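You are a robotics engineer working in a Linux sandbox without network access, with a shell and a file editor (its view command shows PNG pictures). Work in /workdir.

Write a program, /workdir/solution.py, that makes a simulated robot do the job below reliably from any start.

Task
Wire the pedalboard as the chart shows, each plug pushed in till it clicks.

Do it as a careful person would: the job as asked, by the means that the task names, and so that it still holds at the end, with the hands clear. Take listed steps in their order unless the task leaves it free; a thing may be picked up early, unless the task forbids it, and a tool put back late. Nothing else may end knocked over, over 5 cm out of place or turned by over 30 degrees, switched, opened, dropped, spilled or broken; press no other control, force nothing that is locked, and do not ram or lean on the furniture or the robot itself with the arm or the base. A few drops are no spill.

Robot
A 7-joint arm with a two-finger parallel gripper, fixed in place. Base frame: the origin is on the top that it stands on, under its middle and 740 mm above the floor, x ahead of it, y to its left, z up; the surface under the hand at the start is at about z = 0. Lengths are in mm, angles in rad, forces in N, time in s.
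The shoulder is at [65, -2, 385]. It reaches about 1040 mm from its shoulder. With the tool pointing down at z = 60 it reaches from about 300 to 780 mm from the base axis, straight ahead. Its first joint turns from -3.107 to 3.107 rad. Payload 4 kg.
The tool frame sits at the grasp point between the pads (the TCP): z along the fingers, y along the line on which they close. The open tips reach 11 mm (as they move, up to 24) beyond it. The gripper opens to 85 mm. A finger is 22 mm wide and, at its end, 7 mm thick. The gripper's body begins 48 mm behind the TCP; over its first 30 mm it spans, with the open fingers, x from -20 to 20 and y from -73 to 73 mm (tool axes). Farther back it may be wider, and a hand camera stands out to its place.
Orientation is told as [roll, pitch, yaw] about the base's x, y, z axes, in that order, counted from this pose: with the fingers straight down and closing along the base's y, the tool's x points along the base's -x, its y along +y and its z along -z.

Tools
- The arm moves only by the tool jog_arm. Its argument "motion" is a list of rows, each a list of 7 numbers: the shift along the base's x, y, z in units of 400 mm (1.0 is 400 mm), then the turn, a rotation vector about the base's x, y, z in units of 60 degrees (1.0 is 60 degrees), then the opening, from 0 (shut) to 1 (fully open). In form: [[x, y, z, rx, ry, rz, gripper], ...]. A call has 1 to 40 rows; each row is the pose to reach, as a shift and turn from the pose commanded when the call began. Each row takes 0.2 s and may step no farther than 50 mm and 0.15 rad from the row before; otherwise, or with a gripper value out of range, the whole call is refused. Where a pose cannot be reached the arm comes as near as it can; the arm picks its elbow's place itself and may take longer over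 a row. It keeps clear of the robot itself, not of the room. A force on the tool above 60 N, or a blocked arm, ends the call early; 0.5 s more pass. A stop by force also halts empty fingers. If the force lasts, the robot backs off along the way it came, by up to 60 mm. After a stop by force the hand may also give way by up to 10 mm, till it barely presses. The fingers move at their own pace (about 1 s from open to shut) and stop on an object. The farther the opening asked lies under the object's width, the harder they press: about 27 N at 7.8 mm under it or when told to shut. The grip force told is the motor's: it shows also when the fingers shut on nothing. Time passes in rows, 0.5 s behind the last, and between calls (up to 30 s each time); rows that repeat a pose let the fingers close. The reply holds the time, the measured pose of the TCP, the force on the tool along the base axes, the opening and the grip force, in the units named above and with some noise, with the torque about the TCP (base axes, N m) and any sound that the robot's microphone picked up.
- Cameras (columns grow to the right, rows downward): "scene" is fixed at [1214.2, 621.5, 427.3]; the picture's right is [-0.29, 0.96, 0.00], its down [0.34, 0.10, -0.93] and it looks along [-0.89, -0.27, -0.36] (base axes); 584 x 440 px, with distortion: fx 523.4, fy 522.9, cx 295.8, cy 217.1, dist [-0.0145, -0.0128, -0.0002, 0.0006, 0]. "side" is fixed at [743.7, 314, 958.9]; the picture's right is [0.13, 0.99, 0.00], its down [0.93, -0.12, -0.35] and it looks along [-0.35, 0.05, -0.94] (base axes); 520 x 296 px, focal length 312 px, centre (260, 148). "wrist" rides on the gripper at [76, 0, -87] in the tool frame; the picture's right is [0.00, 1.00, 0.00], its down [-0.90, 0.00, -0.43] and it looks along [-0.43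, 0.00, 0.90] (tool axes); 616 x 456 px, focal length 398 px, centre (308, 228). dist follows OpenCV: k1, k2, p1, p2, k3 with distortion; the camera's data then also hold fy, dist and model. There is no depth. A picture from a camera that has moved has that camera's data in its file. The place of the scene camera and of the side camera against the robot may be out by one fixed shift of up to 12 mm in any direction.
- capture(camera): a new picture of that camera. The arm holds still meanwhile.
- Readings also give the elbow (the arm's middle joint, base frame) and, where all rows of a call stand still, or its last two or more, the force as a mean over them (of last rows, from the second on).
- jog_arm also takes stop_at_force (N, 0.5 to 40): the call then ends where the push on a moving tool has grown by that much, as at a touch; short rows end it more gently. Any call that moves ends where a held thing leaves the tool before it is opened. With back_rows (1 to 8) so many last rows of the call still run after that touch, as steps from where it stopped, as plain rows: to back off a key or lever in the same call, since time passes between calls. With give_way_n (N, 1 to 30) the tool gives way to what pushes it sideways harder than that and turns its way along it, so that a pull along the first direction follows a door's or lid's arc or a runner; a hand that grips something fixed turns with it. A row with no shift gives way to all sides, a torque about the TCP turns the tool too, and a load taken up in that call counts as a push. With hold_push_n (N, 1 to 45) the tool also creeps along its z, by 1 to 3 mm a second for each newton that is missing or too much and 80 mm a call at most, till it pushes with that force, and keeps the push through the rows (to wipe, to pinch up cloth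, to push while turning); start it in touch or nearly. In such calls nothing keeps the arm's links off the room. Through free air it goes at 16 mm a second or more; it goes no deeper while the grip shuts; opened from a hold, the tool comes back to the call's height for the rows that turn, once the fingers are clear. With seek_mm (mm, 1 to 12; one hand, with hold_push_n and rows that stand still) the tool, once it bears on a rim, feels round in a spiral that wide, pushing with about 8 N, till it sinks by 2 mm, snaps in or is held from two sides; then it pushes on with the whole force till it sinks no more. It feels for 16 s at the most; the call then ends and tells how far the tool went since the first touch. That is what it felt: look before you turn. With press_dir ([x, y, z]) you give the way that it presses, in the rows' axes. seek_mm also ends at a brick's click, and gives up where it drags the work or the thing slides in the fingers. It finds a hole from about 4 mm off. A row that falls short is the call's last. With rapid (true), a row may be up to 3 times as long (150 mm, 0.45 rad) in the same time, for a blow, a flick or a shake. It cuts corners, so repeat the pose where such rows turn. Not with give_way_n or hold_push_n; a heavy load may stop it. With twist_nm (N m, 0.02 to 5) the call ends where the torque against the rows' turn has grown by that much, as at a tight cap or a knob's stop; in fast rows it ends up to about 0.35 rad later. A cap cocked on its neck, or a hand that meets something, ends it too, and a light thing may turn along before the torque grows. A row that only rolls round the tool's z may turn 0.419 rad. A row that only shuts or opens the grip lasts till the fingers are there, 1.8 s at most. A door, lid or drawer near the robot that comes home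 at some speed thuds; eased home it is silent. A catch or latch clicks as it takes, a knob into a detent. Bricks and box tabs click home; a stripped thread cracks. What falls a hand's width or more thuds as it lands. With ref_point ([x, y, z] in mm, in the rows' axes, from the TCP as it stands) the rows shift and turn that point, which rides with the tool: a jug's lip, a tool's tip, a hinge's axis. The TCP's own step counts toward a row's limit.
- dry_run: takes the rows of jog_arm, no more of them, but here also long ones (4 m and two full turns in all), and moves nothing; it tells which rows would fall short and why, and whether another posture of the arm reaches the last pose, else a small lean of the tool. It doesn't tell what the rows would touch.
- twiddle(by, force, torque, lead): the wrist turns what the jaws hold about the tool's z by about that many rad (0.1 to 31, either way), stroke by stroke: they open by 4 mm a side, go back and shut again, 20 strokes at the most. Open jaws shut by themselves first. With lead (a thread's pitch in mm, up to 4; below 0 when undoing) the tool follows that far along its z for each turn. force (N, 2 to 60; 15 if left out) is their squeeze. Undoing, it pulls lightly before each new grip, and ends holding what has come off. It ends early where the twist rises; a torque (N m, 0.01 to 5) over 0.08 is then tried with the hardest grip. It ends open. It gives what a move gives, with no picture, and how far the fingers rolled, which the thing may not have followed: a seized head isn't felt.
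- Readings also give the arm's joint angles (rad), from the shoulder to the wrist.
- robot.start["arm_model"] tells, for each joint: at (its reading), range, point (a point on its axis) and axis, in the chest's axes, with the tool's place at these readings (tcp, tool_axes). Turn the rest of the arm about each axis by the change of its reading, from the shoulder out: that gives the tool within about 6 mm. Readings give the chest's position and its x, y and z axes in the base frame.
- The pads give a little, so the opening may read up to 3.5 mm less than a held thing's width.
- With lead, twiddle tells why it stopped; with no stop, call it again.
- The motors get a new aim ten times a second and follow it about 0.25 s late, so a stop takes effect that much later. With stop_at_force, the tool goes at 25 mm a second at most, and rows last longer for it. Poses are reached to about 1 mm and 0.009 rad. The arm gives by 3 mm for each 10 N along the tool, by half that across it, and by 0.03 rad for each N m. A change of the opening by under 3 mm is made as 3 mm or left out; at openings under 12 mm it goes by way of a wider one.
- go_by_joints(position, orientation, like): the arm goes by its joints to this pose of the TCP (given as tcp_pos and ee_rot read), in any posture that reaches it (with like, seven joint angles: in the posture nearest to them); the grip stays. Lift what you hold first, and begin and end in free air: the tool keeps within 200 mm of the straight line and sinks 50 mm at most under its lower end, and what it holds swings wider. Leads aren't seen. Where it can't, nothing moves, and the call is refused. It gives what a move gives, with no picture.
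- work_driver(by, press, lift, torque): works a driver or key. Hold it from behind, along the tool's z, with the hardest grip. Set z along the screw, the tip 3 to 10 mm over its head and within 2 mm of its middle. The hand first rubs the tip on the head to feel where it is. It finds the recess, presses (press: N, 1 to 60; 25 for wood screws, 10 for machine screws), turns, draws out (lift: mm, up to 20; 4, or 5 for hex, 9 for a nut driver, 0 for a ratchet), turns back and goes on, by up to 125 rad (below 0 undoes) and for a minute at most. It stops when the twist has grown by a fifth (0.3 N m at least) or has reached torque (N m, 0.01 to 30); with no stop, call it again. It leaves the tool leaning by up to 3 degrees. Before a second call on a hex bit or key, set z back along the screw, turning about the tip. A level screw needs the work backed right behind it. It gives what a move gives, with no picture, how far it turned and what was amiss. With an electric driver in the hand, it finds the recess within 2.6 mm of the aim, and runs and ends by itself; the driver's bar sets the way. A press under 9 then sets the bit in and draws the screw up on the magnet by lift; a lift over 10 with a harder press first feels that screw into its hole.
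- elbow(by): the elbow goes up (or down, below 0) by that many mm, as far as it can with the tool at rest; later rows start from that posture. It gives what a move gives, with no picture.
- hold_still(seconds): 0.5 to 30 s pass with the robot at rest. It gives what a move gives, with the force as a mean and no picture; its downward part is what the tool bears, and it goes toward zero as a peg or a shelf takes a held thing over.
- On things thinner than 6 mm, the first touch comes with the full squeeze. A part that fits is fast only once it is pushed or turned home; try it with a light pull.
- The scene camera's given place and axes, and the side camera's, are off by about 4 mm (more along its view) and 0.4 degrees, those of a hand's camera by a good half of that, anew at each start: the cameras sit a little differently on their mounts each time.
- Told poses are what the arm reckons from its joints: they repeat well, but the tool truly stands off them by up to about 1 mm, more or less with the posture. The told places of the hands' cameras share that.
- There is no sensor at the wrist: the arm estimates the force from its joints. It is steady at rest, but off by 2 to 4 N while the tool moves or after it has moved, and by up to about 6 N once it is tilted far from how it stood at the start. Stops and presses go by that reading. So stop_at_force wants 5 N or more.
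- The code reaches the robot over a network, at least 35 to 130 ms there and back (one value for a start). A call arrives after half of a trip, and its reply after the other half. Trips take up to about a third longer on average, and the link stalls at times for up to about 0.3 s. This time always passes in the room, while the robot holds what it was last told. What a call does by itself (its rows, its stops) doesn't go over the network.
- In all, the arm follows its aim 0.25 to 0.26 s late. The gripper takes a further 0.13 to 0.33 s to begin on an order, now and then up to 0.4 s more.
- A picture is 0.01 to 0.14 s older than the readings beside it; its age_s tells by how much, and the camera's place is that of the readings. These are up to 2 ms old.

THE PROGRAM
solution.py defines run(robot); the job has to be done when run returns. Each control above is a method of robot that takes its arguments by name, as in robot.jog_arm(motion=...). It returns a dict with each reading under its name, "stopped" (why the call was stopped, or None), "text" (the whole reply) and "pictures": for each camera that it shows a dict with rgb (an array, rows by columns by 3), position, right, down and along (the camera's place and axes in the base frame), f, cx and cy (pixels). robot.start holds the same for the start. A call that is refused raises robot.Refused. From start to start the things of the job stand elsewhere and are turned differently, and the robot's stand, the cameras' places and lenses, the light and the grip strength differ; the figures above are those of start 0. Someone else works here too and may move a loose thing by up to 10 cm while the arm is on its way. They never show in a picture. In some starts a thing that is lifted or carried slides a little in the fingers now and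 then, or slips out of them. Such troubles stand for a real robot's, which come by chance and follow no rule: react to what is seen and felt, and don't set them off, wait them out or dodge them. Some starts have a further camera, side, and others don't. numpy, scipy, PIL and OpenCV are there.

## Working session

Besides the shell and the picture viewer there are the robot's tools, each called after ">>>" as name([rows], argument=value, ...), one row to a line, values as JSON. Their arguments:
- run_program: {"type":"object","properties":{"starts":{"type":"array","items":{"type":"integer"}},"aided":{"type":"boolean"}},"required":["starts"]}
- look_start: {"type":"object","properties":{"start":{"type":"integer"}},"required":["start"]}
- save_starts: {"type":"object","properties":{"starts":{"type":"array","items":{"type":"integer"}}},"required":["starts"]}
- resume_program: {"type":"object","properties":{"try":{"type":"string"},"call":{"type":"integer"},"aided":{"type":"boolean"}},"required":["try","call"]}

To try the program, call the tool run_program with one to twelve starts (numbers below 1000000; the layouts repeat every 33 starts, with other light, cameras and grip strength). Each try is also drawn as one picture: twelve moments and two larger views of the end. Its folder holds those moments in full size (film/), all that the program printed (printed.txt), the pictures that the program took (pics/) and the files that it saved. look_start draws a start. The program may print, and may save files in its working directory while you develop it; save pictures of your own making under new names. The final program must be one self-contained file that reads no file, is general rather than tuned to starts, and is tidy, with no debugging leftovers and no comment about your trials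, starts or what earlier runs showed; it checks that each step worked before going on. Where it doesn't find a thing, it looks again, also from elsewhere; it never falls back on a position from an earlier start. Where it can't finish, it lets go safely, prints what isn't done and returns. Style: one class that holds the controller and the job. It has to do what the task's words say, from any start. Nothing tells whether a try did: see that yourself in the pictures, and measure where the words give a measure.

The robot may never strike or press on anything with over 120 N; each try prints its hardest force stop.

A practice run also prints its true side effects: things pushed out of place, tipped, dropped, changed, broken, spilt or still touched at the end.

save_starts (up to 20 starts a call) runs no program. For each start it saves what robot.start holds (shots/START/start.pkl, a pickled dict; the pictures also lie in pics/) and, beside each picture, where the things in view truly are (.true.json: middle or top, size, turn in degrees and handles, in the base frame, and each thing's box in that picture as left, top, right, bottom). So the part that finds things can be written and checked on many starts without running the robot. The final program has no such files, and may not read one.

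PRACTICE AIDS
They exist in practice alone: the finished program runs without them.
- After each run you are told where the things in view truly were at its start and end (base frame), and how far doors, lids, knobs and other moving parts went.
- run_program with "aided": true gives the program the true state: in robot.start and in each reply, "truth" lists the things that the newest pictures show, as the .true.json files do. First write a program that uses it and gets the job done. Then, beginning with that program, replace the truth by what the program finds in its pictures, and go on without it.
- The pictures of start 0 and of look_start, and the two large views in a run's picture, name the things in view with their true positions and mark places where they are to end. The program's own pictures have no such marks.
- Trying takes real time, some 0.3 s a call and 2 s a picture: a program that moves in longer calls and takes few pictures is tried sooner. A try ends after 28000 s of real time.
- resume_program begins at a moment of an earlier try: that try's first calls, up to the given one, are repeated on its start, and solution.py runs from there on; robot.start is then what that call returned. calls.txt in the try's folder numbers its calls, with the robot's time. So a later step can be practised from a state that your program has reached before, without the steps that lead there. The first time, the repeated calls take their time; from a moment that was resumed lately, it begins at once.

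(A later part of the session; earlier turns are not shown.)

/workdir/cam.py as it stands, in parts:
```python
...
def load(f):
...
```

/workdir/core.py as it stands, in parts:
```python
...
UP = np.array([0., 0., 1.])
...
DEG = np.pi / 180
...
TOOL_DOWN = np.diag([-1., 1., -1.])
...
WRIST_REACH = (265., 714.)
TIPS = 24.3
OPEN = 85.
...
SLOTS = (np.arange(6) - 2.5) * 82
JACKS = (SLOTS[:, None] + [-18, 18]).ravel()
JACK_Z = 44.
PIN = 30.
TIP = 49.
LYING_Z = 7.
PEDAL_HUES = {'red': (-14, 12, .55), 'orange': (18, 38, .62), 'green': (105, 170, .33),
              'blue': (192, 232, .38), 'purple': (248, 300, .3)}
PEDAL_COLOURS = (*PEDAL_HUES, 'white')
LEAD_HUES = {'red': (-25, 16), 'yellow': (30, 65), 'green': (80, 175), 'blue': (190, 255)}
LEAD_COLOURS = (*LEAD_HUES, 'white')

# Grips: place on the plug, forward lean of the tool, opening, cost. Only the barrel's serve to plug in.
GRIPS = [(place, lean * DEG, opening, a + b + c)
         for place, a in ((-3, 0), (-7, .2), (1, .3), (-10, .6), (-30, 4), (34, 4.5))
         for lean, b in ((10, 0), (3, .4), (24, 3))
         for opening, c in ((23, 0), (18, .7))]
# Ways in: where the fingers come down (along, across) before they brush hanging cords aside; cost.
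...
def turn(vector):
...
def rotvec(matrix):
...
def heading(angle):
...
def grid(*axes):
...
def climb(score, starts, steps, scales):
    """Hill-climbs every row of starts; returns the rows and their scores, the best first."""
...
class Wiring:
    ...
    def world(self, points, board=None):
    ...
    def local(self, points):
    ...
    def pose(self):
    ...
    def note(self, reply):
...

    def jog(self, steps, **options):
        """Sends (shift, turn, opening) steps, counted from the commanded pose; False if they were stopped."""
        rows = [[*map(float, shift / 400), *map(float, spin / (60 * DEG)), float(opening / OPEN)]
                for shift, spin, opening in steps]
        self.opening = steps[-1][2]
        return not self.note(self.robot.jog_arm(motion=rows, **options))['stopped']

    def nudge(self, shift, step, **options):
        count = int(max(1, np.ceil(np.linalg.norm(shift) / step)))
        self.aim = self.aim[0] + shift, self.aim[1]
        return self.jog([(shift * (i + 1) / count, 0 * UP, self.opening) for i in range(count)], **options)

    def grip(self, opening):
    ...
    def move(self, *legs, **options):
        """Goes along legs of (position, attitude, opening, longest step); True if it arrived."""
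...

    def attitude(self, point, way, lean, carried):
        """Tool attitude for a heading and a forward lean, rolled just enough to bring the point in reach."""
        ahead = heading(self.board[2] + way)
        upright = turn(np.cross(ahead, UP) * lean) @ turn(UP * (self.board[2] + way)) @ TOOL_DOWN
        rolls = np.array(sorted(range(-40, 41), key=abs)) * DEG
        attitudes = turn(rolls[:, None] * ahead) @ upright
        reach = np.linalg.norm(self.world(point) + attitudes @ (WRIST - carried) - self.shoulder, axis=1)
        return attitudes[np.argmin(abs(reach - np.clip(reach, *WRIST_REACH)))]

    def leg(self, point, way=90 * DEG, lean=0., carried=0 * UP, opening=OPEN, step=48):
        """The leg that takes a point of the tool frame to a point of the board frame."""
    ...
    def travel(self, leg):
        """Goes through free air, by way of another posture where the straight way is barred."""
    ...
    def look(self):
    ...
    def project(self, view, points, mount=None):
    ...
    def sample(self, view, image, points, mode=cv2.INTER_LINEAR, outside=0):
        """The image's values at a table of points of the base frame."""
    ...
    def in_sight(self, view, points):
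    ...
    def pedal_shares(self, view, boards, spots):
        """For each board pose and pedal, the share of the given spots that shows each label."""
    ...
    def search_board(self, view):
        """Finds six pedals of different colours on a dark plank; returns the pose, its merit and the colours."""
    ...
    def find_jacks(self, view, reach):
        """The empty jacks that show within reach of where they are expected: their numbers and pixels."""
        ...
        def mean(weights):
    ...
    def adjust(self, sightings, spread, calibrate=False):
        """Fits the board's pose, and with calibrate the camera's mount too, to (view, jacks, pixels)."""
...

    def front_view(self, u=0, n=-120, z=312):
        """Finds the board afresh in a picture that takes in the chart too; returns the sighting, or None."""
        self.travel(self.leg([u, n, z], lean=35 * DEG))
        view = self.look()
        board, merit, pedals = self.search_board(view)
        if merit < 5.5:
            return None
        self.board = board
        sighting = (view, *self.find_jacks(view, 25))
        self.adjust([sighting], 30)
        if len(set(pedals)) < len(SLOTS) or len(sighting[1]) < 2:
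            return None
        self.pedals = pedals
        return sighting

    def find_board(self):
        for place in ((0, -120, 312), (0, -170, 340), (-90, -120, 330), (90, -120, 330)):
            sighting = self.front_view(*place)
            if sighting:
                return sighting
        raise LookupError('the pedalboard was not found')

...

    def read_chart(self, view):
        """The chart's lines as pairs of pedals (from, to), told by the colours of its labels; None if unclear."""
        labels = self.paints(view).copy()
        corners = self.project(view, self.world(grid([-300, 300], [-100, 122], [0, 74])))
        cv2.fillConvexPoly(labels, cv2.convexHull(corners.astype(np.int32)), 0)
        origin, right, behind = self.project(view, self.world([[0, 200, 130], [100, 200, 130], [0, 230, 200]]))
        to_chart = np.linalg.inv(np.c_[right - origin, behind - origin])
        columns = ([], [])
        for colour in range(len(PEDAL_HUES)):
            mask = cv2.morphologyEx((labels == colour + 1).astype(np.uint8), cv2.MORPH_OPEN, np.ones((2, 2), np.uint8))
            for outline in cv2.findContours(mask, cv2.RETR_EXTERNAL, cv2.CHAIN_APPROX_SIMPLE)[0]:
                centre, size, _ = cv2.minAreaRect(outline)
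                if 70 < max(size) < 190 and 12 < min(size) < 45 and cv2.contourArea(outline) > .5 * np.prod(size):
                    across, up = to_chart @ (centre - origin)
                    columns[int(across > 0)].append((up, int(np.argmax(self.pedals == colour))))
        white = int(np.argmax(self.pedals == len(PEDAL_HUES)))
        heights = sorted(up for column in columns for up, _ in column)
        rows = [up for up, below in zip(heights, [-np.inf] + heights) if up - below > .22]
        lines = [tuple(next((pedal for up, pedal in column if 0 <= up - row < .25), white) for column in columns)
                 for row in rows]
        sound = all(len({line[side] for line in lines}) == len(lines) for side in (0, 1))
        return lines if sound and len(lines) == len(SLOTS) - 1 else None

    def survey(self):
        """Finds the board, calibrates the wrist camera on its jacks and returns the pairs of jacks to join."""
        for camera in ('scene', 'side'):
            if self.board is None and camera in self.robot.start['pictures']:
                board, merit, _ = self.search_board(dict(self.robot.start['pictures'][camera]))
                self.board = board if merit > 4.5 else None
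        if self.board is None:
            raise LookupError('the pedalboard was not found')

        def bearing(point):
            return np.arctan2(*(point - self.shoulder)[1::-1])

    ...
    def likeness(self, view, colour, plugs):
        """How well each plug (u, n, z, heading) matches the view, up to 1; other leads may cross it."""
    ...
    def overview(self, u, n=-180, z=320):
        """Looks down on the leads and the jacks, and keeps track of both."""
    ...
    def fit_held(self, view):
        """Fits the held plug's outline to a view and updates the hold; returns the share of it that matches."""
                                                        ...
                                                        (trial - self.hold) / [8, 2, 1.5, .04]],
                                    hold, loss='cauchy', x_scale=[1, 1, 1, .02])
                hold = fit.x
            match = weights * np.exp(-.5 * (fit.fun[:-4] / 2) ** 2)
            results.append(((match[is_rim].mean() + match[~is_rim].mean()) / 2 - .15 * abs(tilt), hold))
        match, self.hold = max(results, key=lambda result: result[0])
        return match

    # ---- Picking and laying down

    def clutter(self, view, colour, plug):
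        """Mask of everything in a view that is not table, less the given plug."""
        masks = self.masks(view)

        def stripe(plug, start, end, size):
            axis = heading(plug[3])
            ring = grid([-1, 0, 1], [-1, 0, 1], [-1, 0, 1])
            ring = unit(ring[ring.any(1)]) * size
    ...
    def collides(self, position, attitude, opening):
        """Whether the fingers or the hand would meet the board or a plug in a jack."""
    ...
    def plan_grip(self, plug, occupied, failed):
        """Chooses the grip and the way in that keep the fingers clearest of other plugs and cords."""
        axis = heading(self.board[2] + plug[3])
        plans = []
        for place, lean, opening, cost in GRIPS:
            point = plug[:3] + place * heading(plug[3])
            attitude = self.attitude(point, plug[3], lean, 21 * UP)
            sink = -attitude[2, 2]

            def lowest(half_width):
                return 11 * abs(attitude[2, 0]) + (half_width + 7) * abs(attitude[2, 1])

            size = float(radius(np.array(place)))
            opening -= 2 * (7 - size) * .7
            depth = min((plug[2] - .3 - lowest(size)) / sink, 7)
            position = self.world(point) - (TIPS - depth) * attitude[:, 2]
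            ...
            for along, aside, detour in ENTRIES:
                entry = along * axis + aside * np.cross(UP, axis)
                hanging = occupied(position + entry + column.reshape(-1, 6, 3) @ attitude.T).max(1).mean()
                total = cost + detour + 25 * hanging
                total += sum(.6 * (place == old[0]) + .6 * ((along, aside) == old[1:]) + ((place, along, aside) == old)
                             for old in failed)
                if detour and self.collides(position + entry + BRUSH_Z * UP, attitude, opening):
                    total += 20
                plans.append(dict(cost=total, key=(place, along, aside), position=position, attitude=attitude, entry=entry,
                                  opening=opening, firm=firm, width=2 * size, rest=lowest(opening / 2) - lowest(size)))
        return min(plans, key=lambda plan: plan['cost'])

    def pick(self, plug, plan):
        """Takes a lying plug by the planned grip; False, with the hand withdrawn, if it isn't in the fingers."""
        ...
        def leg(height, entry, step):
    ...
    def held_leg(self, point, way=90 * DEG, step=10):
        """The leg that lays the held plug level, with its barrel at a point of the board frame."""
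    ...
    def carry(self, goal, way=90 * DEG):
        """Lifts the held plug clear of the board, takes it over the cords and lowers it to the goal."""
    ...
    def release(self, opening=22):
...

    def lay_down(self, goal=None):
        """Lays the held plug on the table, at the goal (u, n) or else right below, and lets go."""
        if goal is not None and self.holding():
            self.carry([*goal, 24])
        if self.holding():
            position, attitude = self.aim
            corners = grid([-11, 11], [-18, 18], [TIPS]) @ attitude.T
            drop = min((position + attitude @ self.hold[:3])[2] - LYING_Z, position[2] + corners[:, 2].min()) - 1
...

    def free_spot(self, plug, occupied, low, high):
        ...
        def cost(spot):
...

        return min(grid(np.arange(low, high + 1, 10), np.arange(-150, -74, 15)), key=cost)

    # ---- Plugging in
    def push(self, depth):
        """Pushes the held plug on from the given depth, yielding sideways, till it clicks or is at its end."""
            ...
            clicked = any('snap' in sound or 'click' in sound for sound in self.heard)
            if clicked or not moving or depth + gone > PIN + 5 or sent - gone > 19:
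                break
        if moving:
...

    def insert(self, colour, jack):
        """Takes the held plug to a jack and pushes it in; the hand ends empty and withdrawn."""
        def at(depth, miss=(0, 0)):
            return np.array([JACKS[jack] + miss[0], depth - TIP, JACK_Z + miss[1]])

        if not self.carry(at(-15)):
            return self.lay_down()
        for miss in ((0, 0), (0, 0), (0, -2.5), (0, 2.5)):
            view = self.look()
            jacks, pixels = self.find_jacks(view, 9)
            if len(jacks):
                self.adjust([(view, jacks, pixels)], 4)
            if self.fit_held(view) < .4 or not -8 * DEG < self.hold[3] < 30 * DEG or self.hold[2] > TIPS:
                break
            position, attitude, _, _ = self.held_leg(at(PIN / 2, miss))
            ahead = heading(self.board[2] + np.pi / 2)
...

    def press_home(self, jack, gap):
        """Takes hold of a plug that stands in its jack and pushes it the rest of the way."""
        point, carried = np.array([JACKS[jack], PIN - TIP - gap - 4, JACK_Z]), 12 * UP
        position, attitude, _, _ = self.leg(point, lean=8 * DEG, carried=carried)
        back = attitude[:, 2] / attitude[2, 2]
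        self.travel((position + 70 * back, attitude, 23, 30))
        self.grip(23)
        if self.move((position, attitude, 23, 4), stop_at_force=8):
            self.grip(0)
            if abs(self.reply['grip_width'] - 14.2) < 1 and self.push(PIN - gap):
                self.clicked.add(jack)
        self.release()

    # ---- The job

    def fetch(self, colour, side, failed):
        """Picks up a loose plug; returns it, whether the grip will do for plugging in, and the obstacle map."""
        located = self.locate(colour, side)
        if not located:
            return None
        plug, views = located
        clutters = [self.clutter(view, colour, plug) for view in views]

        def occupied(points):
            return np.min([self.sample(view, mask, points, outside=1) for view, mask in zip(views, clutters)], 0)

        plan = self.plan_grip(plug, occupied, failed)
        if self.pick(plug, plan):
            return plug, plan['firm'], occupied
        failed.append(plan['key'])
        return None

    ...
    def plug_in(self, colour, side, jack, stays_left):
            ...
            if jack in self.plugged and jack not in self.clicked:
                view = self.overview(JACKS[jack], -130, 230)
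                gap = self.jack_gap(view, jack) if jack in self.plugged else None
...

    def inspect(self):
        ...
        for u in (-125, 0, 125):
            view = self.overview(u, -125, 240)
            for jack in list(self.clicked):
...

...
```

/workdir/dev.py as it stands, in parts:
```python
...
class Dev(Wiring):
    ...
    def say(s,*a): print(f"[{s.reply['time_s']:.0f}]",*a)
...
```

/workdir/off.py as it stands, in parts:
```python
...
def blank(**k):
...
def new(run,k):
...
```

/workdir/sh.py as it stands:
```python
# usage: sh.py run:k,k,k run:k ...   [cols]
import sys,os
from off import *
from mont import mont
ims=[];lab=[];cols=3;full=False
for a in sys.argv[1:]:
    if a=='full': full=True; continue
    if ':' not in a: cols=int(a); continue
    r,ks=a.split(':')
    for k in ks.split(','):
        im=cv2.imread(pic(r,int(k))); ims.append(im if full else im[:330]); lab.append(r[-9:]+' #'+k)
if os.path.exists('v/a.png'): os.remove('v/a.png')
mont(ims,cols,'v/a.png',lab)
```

View /workdir/v/a.png

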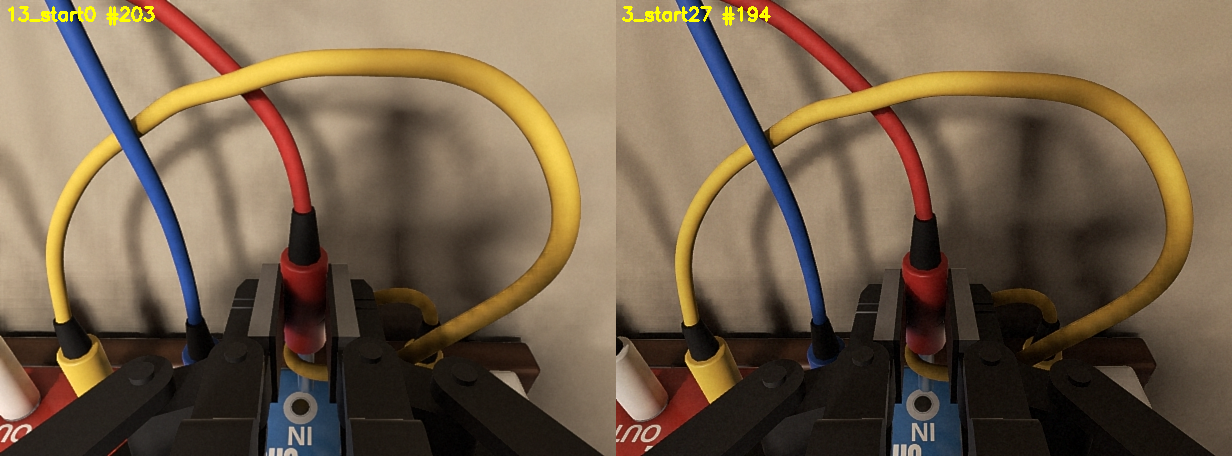

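```bash
cd /workdir && cp core.py core_v1.py && python - <<'E'
s=open('core.py').read()
def rep(a,b,n=1):
    global s
    assert s.count(a)==n,(a,s.count(a))
    s=s.replace(a,b)
def between(a,b,new):
    global s
    i=s.index(a); j=s.index(b,i); s=s[:i]+new+s[j:]

between('    def jog(self','    def nudge','''    @staticmethod
    def rows(steps):
        return [[*map(float, shift / 400), *map(float, spin / (60 * DEG)), float(opening / OPEN)]
                for shift, spin, opening in steps]

    def jog(self, steps, **options):
        """Sends (shift, turn, opening) steps, counted from the commanded pose; False if they were stopped."""
        self.opening = steps[-1][2]
        return not self.note(self.robot.jog_arm(motion=self.rows(steps), **options))['stopped']

    def reachable(self, position, attitude):
        """Whether the arm can come down to a pose from above."""
        spin = rotvec(attitude @ self.aim[1].T)
        steps = [(position + height * UP - self.aim[0], spin, 23) for height in (100, 0)]
        return 'row 2' not in str(self.note(self.robot.dry_run(motion=self.rows(steps))).get('would fall short'))

''')
rep('''    def attitude(self, point, way, lean, carried):
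        """Tool attitude for a heading and a forward lean, rolled just enough to bring the point in reach."""''',
'''    def attitude(self, point, way, lean, carried, margin=0):
        """Tool attitude for a heading and a forward lean, rolled just enough to bring the point in reach."""''')
rep('''        return attitudes[np.argmin(abs(reach - np.clip(reach, *WRIST_REACH)))]''',
'''        return attitudes[np.argmin(abs(reach - np.clip(reach, WRIST_REACH[0] + margin, WRIST_REACH[1])))]''')

between('    def front_view','    def read_chart','''    def front_view(self, u, n, z, least_jacks):
        """Finds the board afresh in a picture that takes in the chart too; returns the sighting, or None."""
        self.travel(self.leg([u, n, z], lean=35 * DEG))
        view = self.look()
        board, merit, pedals = self.search_board(view)
        if merit < 5.5 or (self.pedals is not None and (pedals != self.pedals).any()):
            return None
        self.board = board
        sighting = (view, *self.find_jacks(view, 25))
        self.adjust([sighting], 30)
        if self.pedals is None and (len(set(pedals)) < len(SLOTS) or len(sighting[1]) < least_jacks):
            return None
        self.pedals = pedals
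        return sighting

    def find_board(self):
        for place in ((0, -120, 312, 11), (0, -170, 340, 11), (-90, -140, 330, 11), (90, -140, 330, 11), (0, -200, 380, 6)):
            sighting = self.front_view(*place)
            if sighting:
                return sighting
        raise LookupError('the pedalboard was not found')

    def follow_plugs(self, view):
        """Updates the board's pose if the seated plugs in a view show that it has slid."""
        jacks = [jack for jack in self.clicked if self.in_sight(view, self.world([JACKS[jack], -30, JACK_Z]))]
        if len(jacks) < 3:
            return

        def score(slides):
            u, n, yaw = slides.T
            return np.mean([self.likeness(view, self.plugged[jack], np.c_[
                JACKS[jack] + u, PIN - TIP + n + JACKS[jack] * yaw, JACK_Z + 0 * u, np.pi / 2 + yaw]) for jack in jacks], 0)

        slides = grid(np.arange(-15, 16, 5), np.arange(-25, 26, 5), np.arange(-.09, .1, .03))
        slides, scores = climb(score, slides[np.argsort(-score(slides))[:4]], [1, 1, .006], (3, 2, 1, .5))
        u, n, yaw = slides[0]
        if scores[0] > .4 and np.hypot(u, n + JACKS[jacks] * yaw).max() > 3:
            self.board = self.world([u, n, 0]) + UP * (self.board[2] + yaw)

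    def follow_board(self, view):
        """Updates the board's pose from the plugs and jacks in a view; False if it is not near where it was."""
        self.follow_plugs(view)
        jacks, pixels = self.find_jacks(view, 14)
        if len(jacks):
            self.adjust([(view, jacks, pixels)], 5)
        spots = grid([-30, 30], [0], [31, 40, 49, 58, 67])
        seen = self.in_sight(view, self.world(spots[2] + SLOTS[:, None] * [1, 0, 0] + [30, 0, -20]))
        seen &= self.pedals < len(PEDAL_HUES)
        shares = self.pedal_shares(view, self.board[None], spots)[0, np.arange(len(SLOTS)), self.pedals]
        if seen.any() and shares[seen].mean() < .4:
            return False
        for jack in jacks:
            self.plugged.pop(jack, None)
            self.clicked.discard(jack)
        return True

''')

between('    def survey(self)','        def bearing(point)','''    def spot_board(self):
        """A rough pose of the board, from the fixed cameras or else by looking round with the wrist camera."""
        def views():
            yield from (dict(self.robot.start['pictures'][camera]) for camera in ('scene', 'side')
                        if camera in self.robot.start['pictures'])
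            for bearing in np.array([45, 5, -35, 85]) * DEG:
                way = bearing + 70 * DEG
                attitude = turn(np.cross(heading(way), UP) * 15 * DEG) @ turn(UP * way) @ TOOL_DOWN
                self.travel((520 * heading(bearing - 10 * DEG) + 430 * UP, attitude, OPEN, 48))
                yield self.look()

        for view in views():
            board, merit, _ = self.search_board(view)
            if merit > 6:
                return board
        raise LookupError('the pedalboard was not found')

    def survey(self):
        """Finds the board, calibrates the wrist camera on its jacks and returns the pairs of jacks to join."""
        self.board = self.spot_board()

''')
rep("sighting = self.front_view(*place)\n                lines","sighting = self.front_view(*place, 0)\n                lines")

# held checks
rep('''    # ---- Picking and laying down
''','''    def held_colours(self, view, spots):
        """For each vivid lead colour, which of the spots (along, aside) on the held plug show it."""
        position, attitude = view['tool']
        axes = np.array([[-np.cos(self.hold[3]), 0, np.sin(self.hold[3])], [0, 1, 0]])
        points = position + (self.hold[:3] + spots @ axes) @ attitude.T
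        rgb = self.sample(view, cv2.GaussianBlur(view['rgb'].astype(np.float32), (0, 0), 1), points)
        hue, saturation, value = cv2.split(cv2.cvtColor(rgb / 255, cv2.COLOR_RGB2HSV))
        return {colour: ((hue - low) % 360 < high - low) & (saturation > .5) & (value > .1)
                for colour, (low, high) in LEAD_HUES.items()}

    def fouled(self, view, colour, jack):
        """Whether the held plug is another lead's, or another lead's cord lies across its pin."""
        barrel = self.held_colours(view, grid([-16, -14, -12], [-3, 0, 3])[None])
        pin = self.held_colours(view, grid(np.arange(25, 50), np.arange(-4, 5)).reshape(25, 9, 2))
        pedal = PEDAL_COLOURS[self.pedals[jack // 2]]
        alike = {pedal, 'red', 'yellow'} if pedal == 'orange' else {pedal}
        return any(barrel[other].mean() > .6 or (other not in alike and (pin[other].mean(1) > .75).sum() > 1)
                   for other in LEAD_HUES if other != colour)

    def faces(self, view, jack):
        """Updates the board's pose from a close view; True if the jack shows, on a pedal of the right colour."""
        jacks, pixels = self.find_jacks(view, 9)
        if len(jacks):
            self.adjust([(view, jacks, pixels)], 4)
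        spots = self.world(grid(JACKS[jack] + np.array([-7, 7]), [0], JACK_Z + np.array([-6, 6])))
        rgb = np.median(self.sample(view, view['rgb'], spots[None])[0], 0).astype(np.float32)
        hue, saturation, _ = cv2.cvtColor(rgb[None, None] / 255, cv2.COLOR_RGB2HSV)[0, 0]
        low, high, _ = PEDAL_HUES.get(PEDAL_COLOURS[self.pedals[jack // 2]], (0, 360, 0))
        return jack in jacks and (hue - low + 10) % 360 < high - low + 20

    # ---- Picking and laying down
''')

rep('''GRIPS = [(place, lean * DEG, opening, a + b + c)
         for place, a in ((-3, 0), (-7, .2), (1, .3), (-10, .6), (-30, 4), (34, 4.5))
         for lean, b in ((10, 0), (3, .4), (24, 3))
         for opening, c in ((23, 0), (18, .7))]''','''GRIPS = [(place, lean * DEG, opening, margin, a + b + c + d)
         for place, a in ((-3, 0), (-7, .2), (1, .3), (-10, .6), (-30, 4), (34, 4.5))
         for lean, b in ((10, 0), (3, .4), (24, 3))
         for opening, c in ((23, 0), (18, .7))
         for margin, d in ((0, 0), (40, .9))]''')
rep("# Grips: place on the plug, forward lean of the tool, opening, cost. Only the barrel's serve to plug in.",
    "# Grips: place on the plug, forward lean of the tool, opening, extra room from the shoulder, cost.")
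rep('''        for place, lean, opening, cost in GRIPS:
            point = plug[:3] + place * heading(plug[3])
            attitude = self.attitude(point, plug[3], lean, 21 * UP)
''','''        for place, lean, opening, margin, cost in GRIPS:
            point = plug[:3] + place * heading(plug[3])
            attitude = self.attitude(point, plug[3], lean, 21 * UP, margin)
''')
rep('''                plans.append(dict(cost=total, key=(place, along, aside), position=position, attitude=attitude, entry=entry,
                                  opening=opening, firm=firm, width=2 * size, rest=lowest(opening / 2) - lowest(size)))
        return min(plans, key=lambda plan: plan['cost'])
''','''                plans.append(dict(cost=total, key=(place, along, aside), slant=(lean, margin), position=position,
                                  attitude=attitude, entry=entry, opening=opening, firm=firm, width=2 * size,
                                  rest=lowest(opening / 2) - lowest(size)))
        plans.sort(key=lambda plan: plan['cost'])
        while True:
            plan = plans[0]
            plans = [other for other in plans if other['slant'] != plan['slant']]
            if not plans or self.reachable(plan['position'], plan['attitude']):
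                return plan

    def slip_out(self, plug, occupied):
        """Draws a plug just taken back along the table till no cord hangs over its pin."""
        axis = heading(plug[3])
        places = np.arange(12, TIP + 6, 3)
        over = grid(places, np.arange(-9, 10, 3), np.arange(6, 52, 3)) @ [axis, np.cross(UP, axis), UP]
        covered = places[occupied(self.world(plug[:3] + over).reshape(len(places), -1, 3)).max(1) > .5]
        position, attitude = self.aim
        for length in np.arange(TIP + 10 - min(covered, default=np.inf).clip(0, TIP + 10), 8, -8):
            goal = position - length * heading(self.board[2] + plug[3]) + 3 * UP
            if not self.collides(goal, attitude, 14):
                self.move((position + 2 * UP, attitude, 0, 4), (goal, attitude, 0, 5), stop_at_force=9)
                return
'''.replace("np.arange(TIP + 10 - min(covered, default=np.inf).clip(0, TIP + 10), 8, -8)","np.arange(TIP + 10 - min(covered, default=TIP + 10), 5, -8)"))
rep('''        if self.pick(plug, plan):
            return plug''','''        if self.pick(plug, plan):
            self.slip_out(plug, occupied)
            return plug''')
rep('''        return min(grid(np.arange(low, high + 1, 10), np.arange(-150, -74, 15)), key=cost)
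''','''        spots = sorted(grid(np.arange(low, high + 1, 10), np.arange(-150, -74, 15)), key=cost)
        return next((spot for spot in spots[:12] if self.reachable(*self.held_leg([*spot, LYING_Z])[:2])), spots[0])
''')
rep('''            if clicked or not moving or depth + gone > PIN + 5 or sent - gone > 19:
                break''','''            force = -ahead @ self.reply['contact_force']
            if clicked or not moving or depth + gone > PIN + 6 or force > (21 if depth + gone > PIN - 4 else 24):
                break
            if sent - gone > 24:
                break''')
between('    def insert(self','            position, attitude, _, _ = self.held_leg(at(PIN','''    def insert(self, colour, jack):
        """Takes the held plug to a jack and pushes it in; the hand ends empty and withdrawn."""
        def at(depth, miss=(0, 0)):
            return np.array([JACKS[jack] + miss[0], depth - TIP, JACK_Z + miss[1]])

        if not self.carry(at(-15)):
            return self.lay_down()
        for miss in ((0, 0), (0, 0), (0, -2.5), (0, 2.5)):
            view = self.look()
            if not self.faces(view, jack) or self.fit_held(view) < .4 or self.fouled(view, colour, jack):
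                break
            if not -8 * DEG < self.hold[3] < 30 * DEG or self.hold[2] > TIPS + .5:
                break
''')
between('    def press_home','    # ---- The job','''    def press_home(self, jack, gap):
        """Takes hold of a plug that stands in its jack and pushes it home; draws it out if it won't go."""
        point, carried = np.array([JACKS[jack], PIN - TIP - gap - 4, JACK_Z]), 12 * UP
        position, attitude, _, _ = self.leg(point, lean=8 * DEG, carried=carried)
        back = attitude[:, 2] / attitude[2, 2]
        above = position + 70 * back, attitude, 23, 30
        self.travel(above)
        self.move(above)
        if self.move((position, attitude, 23, 4), stop_at_force=8):
            self.grip(0)
        if abs(self.reply['grip_width'] - 14.2) > 1:
            return self.release()
        if self.push(PIN - gap):
            self.clicked.add(jack)
            return self.release()
        if self.nudge(-heading(self.board[2] + np.pi / 2) * (PIN + 12), 4, stop_at_force=6 if gap < 2 else 14):
            del self.plugged[jack]
            self.hold = np.r_[carried + [-4, 0, 0], 8 * DEG]
            return self.lay_down()
        if gap < 2:
            self.clicked.add(jack)
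        self.aim = self.pose()
        self.release()

''')
open('core.py','w').write(s)
d=open('dev.py').read()
d=d.replace("    def lay_down(","""    def fouled(s,*a):
        r=super().fouled(*a)
        if r: s.say('FOULED')
        return r
    def faces(s,*a):
        r=super().faces(*a)
        if not r: s.say('NOT FACING')
        return r
    def reachable(s,*a):
        r=super().reachable(*a)
        if not r: s.say('UNREACHABLE',s.local(a[0]).round())
        return r
    def slip_out(s,*a):
        p=s.aim[0]; super().slip_out(*a)
        if np.linalg.norm(s.aim[0]-p)>3: s.say('SLIP OUT %.0f'%np.linalg.norm(s.aim[0]-p))
    def follow_plugs(s,v):
        b=s.board.copy(); super().follow_plugs(v)
        if (b!=s.board).any(): s.say('SLID',((s.board-b)*[1,1,1/DEG]).round(1))
    def lay_down(""",1)
open('dev.py','w').write(d)
E
cat > t6.py <<'E'
from off import *
import sys,re,time
np.set_printoptions(suppress=True,linewidth=200,precision=2)
for d in sorted(glob.glob('runs/'+sys.argv[1])):
    run=d[5:]; out=[]; col=None
    for l in open(d+'/log.txt'):
        m=re.search(r'STEP (\w+) \S+ (\d+)',l)
        if m: col,jack=m.group(1),int(m.group(2))
        m=re.search(r'LOOK#(\d+) (\w+)',l)
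        if not m: continue
        k=int(m.group(1))
        if m.group(2)=='insert':
            s,v=new(run,k); f=s.faces(v,jack); s.fit_held(v); fo=s.fouled(v,col,jack)
            other=[c for c in LEAD_COLOURS if c!=col][0]
            out.append(f"{k}:{'' if f else 'NOFACE'}{'FOUL' if fo else ''}{'' if s.fouled(v,other,jack) or col=='white' else 'nocol'}")
        if m.group(2)=='overview' and col:
            s,v=new(run,k); b=s.board.copy(); s.follow_plugs(v)
            if (b!=s.board).any(): out.append(f'{k}:slid{(s.board-b)*[1,1,57]}')
            if not s.follow_board(v): out.append(f'{k}:LOST')
    print(run,' '.join(out))
E
python t6.py '013_*'
cat > t7.py <<'E'
from off import *
import json
for st in range(33):
    S=pickle.load(open(f'shots/{st}/start.pkl','rb')); s=blank(); o=[]
    for c in ('scene','side'):
        if c in S['pictures']:
            b,m,p=s.search_board(dict(S['pictures'][c])); o.append(f"{m:.1f}{'' if p is not None and list(p)==[5,3,0,2,1,4] else '!'}")
    print(st,*o,end=' | ',flush=True)
E
python t7.py
```

```text
013_start0 25: 45: 65: 84: 104: 122: 132:slid[ 2.14 -1.38 -0.34] 141:nocol 160:nocol 182: 194:slid[ 1.8  -1.74  0.17] 203:FOUL 218:LOST
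013_start14 55: 77: 97: 102: 122: 133:slid[ 3.53 -1.43 -0.17] 142: 163: 183:nocol 203:nocol 219:nocol 239: 251:slid[ 2.82 -0.73  0.34] 260:nocol
013_start27 25: 45: 63: 81: 90:slid[ 0.29 -5.02 -0.85] 99: 117: 135:nocol 153:nocol 173:NOFACE 183:slid[ 0.85 -3.54 -0.34] 194:FOUL 206:LOST
013_start3 57: 75: 93: 112: 131: 150: 168:nocol 187:nocol 196:slid[ 1.76 -1.78  0.17] 206: 216:slid[ 1.76 -1.78  0.17] 227: 236:slid[ 1.41 -1.42  0.34]
0 8.4 7.4 | 1 7.8 7.8 | 2 9.0 7.2 | 3 8.1 8.4 | 4 8.9 6.8 | 5 8.7 6.2 | 6 8.4 5.6 | 7 8.9 8.7 | 8 8.6 8.4 | 9 9.0 7.5 | 10 8.7 8.6 | 11 9.0 5.1! | 12 8.4 5.8! | 13 7.3 7.0 | 14 8.8 6.0 | 15 7.9 8.2 | 16 7.8 6.0 | 17 8.0 5.5 | 18 8.4 6.0 | 19 8.5 7.3 | 20 9.0 7.4 | 21 7.1 8.5 | 22 8.0 7.1! | 23 8.0 8.6 | 24 8.7 6.6! | 25 7.5 7.9 | 26 8.1 5.9 | 27 8.0 5.0! | 28 8.7 6.2 | 29 8.6 8.5 | 30 9.0 8.1 | 31 8.0 6.4 | 32 8.6 7.9 | 
```

```bash
cd /workdir && cat > t8.py <<'E'
from off import *
np.set_printoptions(suppress=True,linewidth=200,precision=2)
s,v=new('013_start0',218); print(s.clicked,v['clear_rows'])
for j in s.clicked:
    print(j,s.in_sight(v,s.world([JACKS[j],-30,JACK_Z])),s.project(v,s.world([JACKS[j],-30,JACK_Z])),[round(float(s.likeness(v,s.plugged[j],np.array([[JACKS[j]-2,n,44,np.pi/2]]))[0]),2) for n in (-19,-10,-5,-2,2)])
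s,v=new('013_start27',173); print(s.find_jacks(v,9)); 
spots = s.world(grid(JACKS[9] + np.array([-7, 7]), [0], JACK_Z + np.array([-6, 6]))); print(s.sample(v,v['rgb'],spots[None]),s.project(v,spots))
E
python t8.py; python sh.py full 2 013_start27:173 013_start0:218
```

```text
{1, 3, 4, 5, 6, 7, 8, 9, 10} 276
1 True [392.9  243.63] [0.03, 0.03, 0.06, 0.07, 0.04]
3 True [237.12 242.21] [0.08, 0.13, 0.15, 0.18, 0.05]
4 True [149.91 241.42] [0.13, 0.15, 0.17, 0.13, 0.04]
5 True [ 81.75 240.8 ] [0.21, 0.16, 0.2, 0.11, 0.01]
6 False [ -5.24 240.01] [0.11, 0.15, 0.09, 0.09, 0.02]
7 False [-73.23 239.39] [0.0, 0.0, 0.0, 0.0, 0.0]
8 False [-160.   238.6] [0.0, 0.0, 0.0, 0.0, 0.0]
9 False [-227.82  237.98] [0.0, 0.0, 0.0, 0.0, 0.0]
10 False [-314.36  237.2 ] [0.0, 0.0, 0.0, 0.0, 0.0]
(array([], dtype=int64), array([], shape=(0, 2), dtype=float64))
[[[ 82  39  14]
  [101  49  19]
  [ 88  43  19]
  [100  51  23]]] [[323.12 387.56]
 [324.21 413.45]
 [291.91 387.73]
 [291.21 413.65]]
```

View /workdir/v/a.png

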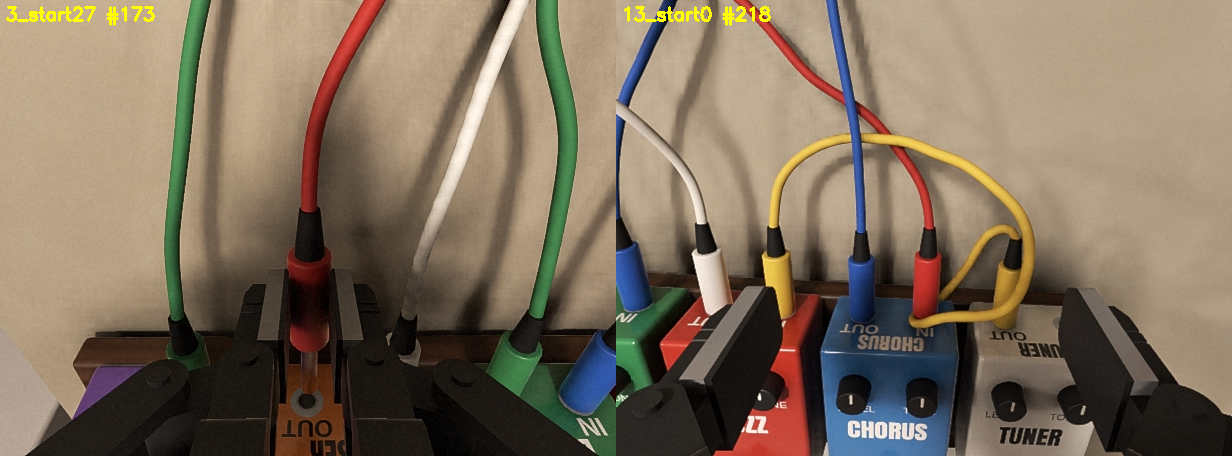

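```bash
cd /workdir && cat > ed.py <<'E'
s=open('/workdir/core.py').read()
def rep(a,b,n=1):
    global s
    assert s.count(a)==n,(a,s.count(a))
    s=s.replace(a,b)
def between(a,b,new):
    global s
    assert s.count(a)==1,(a,s.count(a))
    i=s.index(a); j=s.index(b,i); s=s[:i]+new+s[j:]
def save(): open('/workdir/core.py','w').write(s)
E
python - <<'E'
from ed import *
rep("JACKS[jacks] * yaw).max() > 3:","JACKS[jacks] * yaw).max() > 6:")
rep('''True if the jack shows, on a pedal of the right colour."""''','''True if the pedal ahead has the jack's colour."""''')
rep('''        low, high, _ = PEDAL_HUES.get(PEDAL_COLOURS[self.pedals[jack // 2]], (0, 360, 0))
        return jack in jacks and (hue - low + 10) % 360 < high - low + 20
''','''        colour = PEDAL_COLOURS[self.pedals[jack // 2]]
        if colour not in PEDAL_HUES:
            return saturation < .4
        low, high, _ = PEDAL_HUES[colour]
        return (hue - low + 12) % 360 < high - low + 24
''')
rep("(saturation > .5) & (value > .1)\n","(value > .1) & (saturation > (.35 if low > 70 else .5))\n")
rep("self.overview(JACKS[jack], -130, 230)","self.overview(JACKS[jack], -100, 230)")
rep("self.overview(u, -125, 240)","self.overview(u, -105, 240)")
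save()
E
python t6.py '013_*'; cat core.py dev.py > solution.py
```

```text
013_start0 25: 45: 65: 84: 104: 122: 141: 160: 182: 203:FOUL 218:LOST
013_start14 55: 77: 97: 102: 122: 142: 163: 183: 203: 219: 239: 260:nocol
013_start27 25: 45: 63: 81: 99: 117: 135: 153: 173: 194:FOUL 206:LOST
013_start3 57: 75: 93: 112: 131: 150: 168: 187: 206: 227:
```

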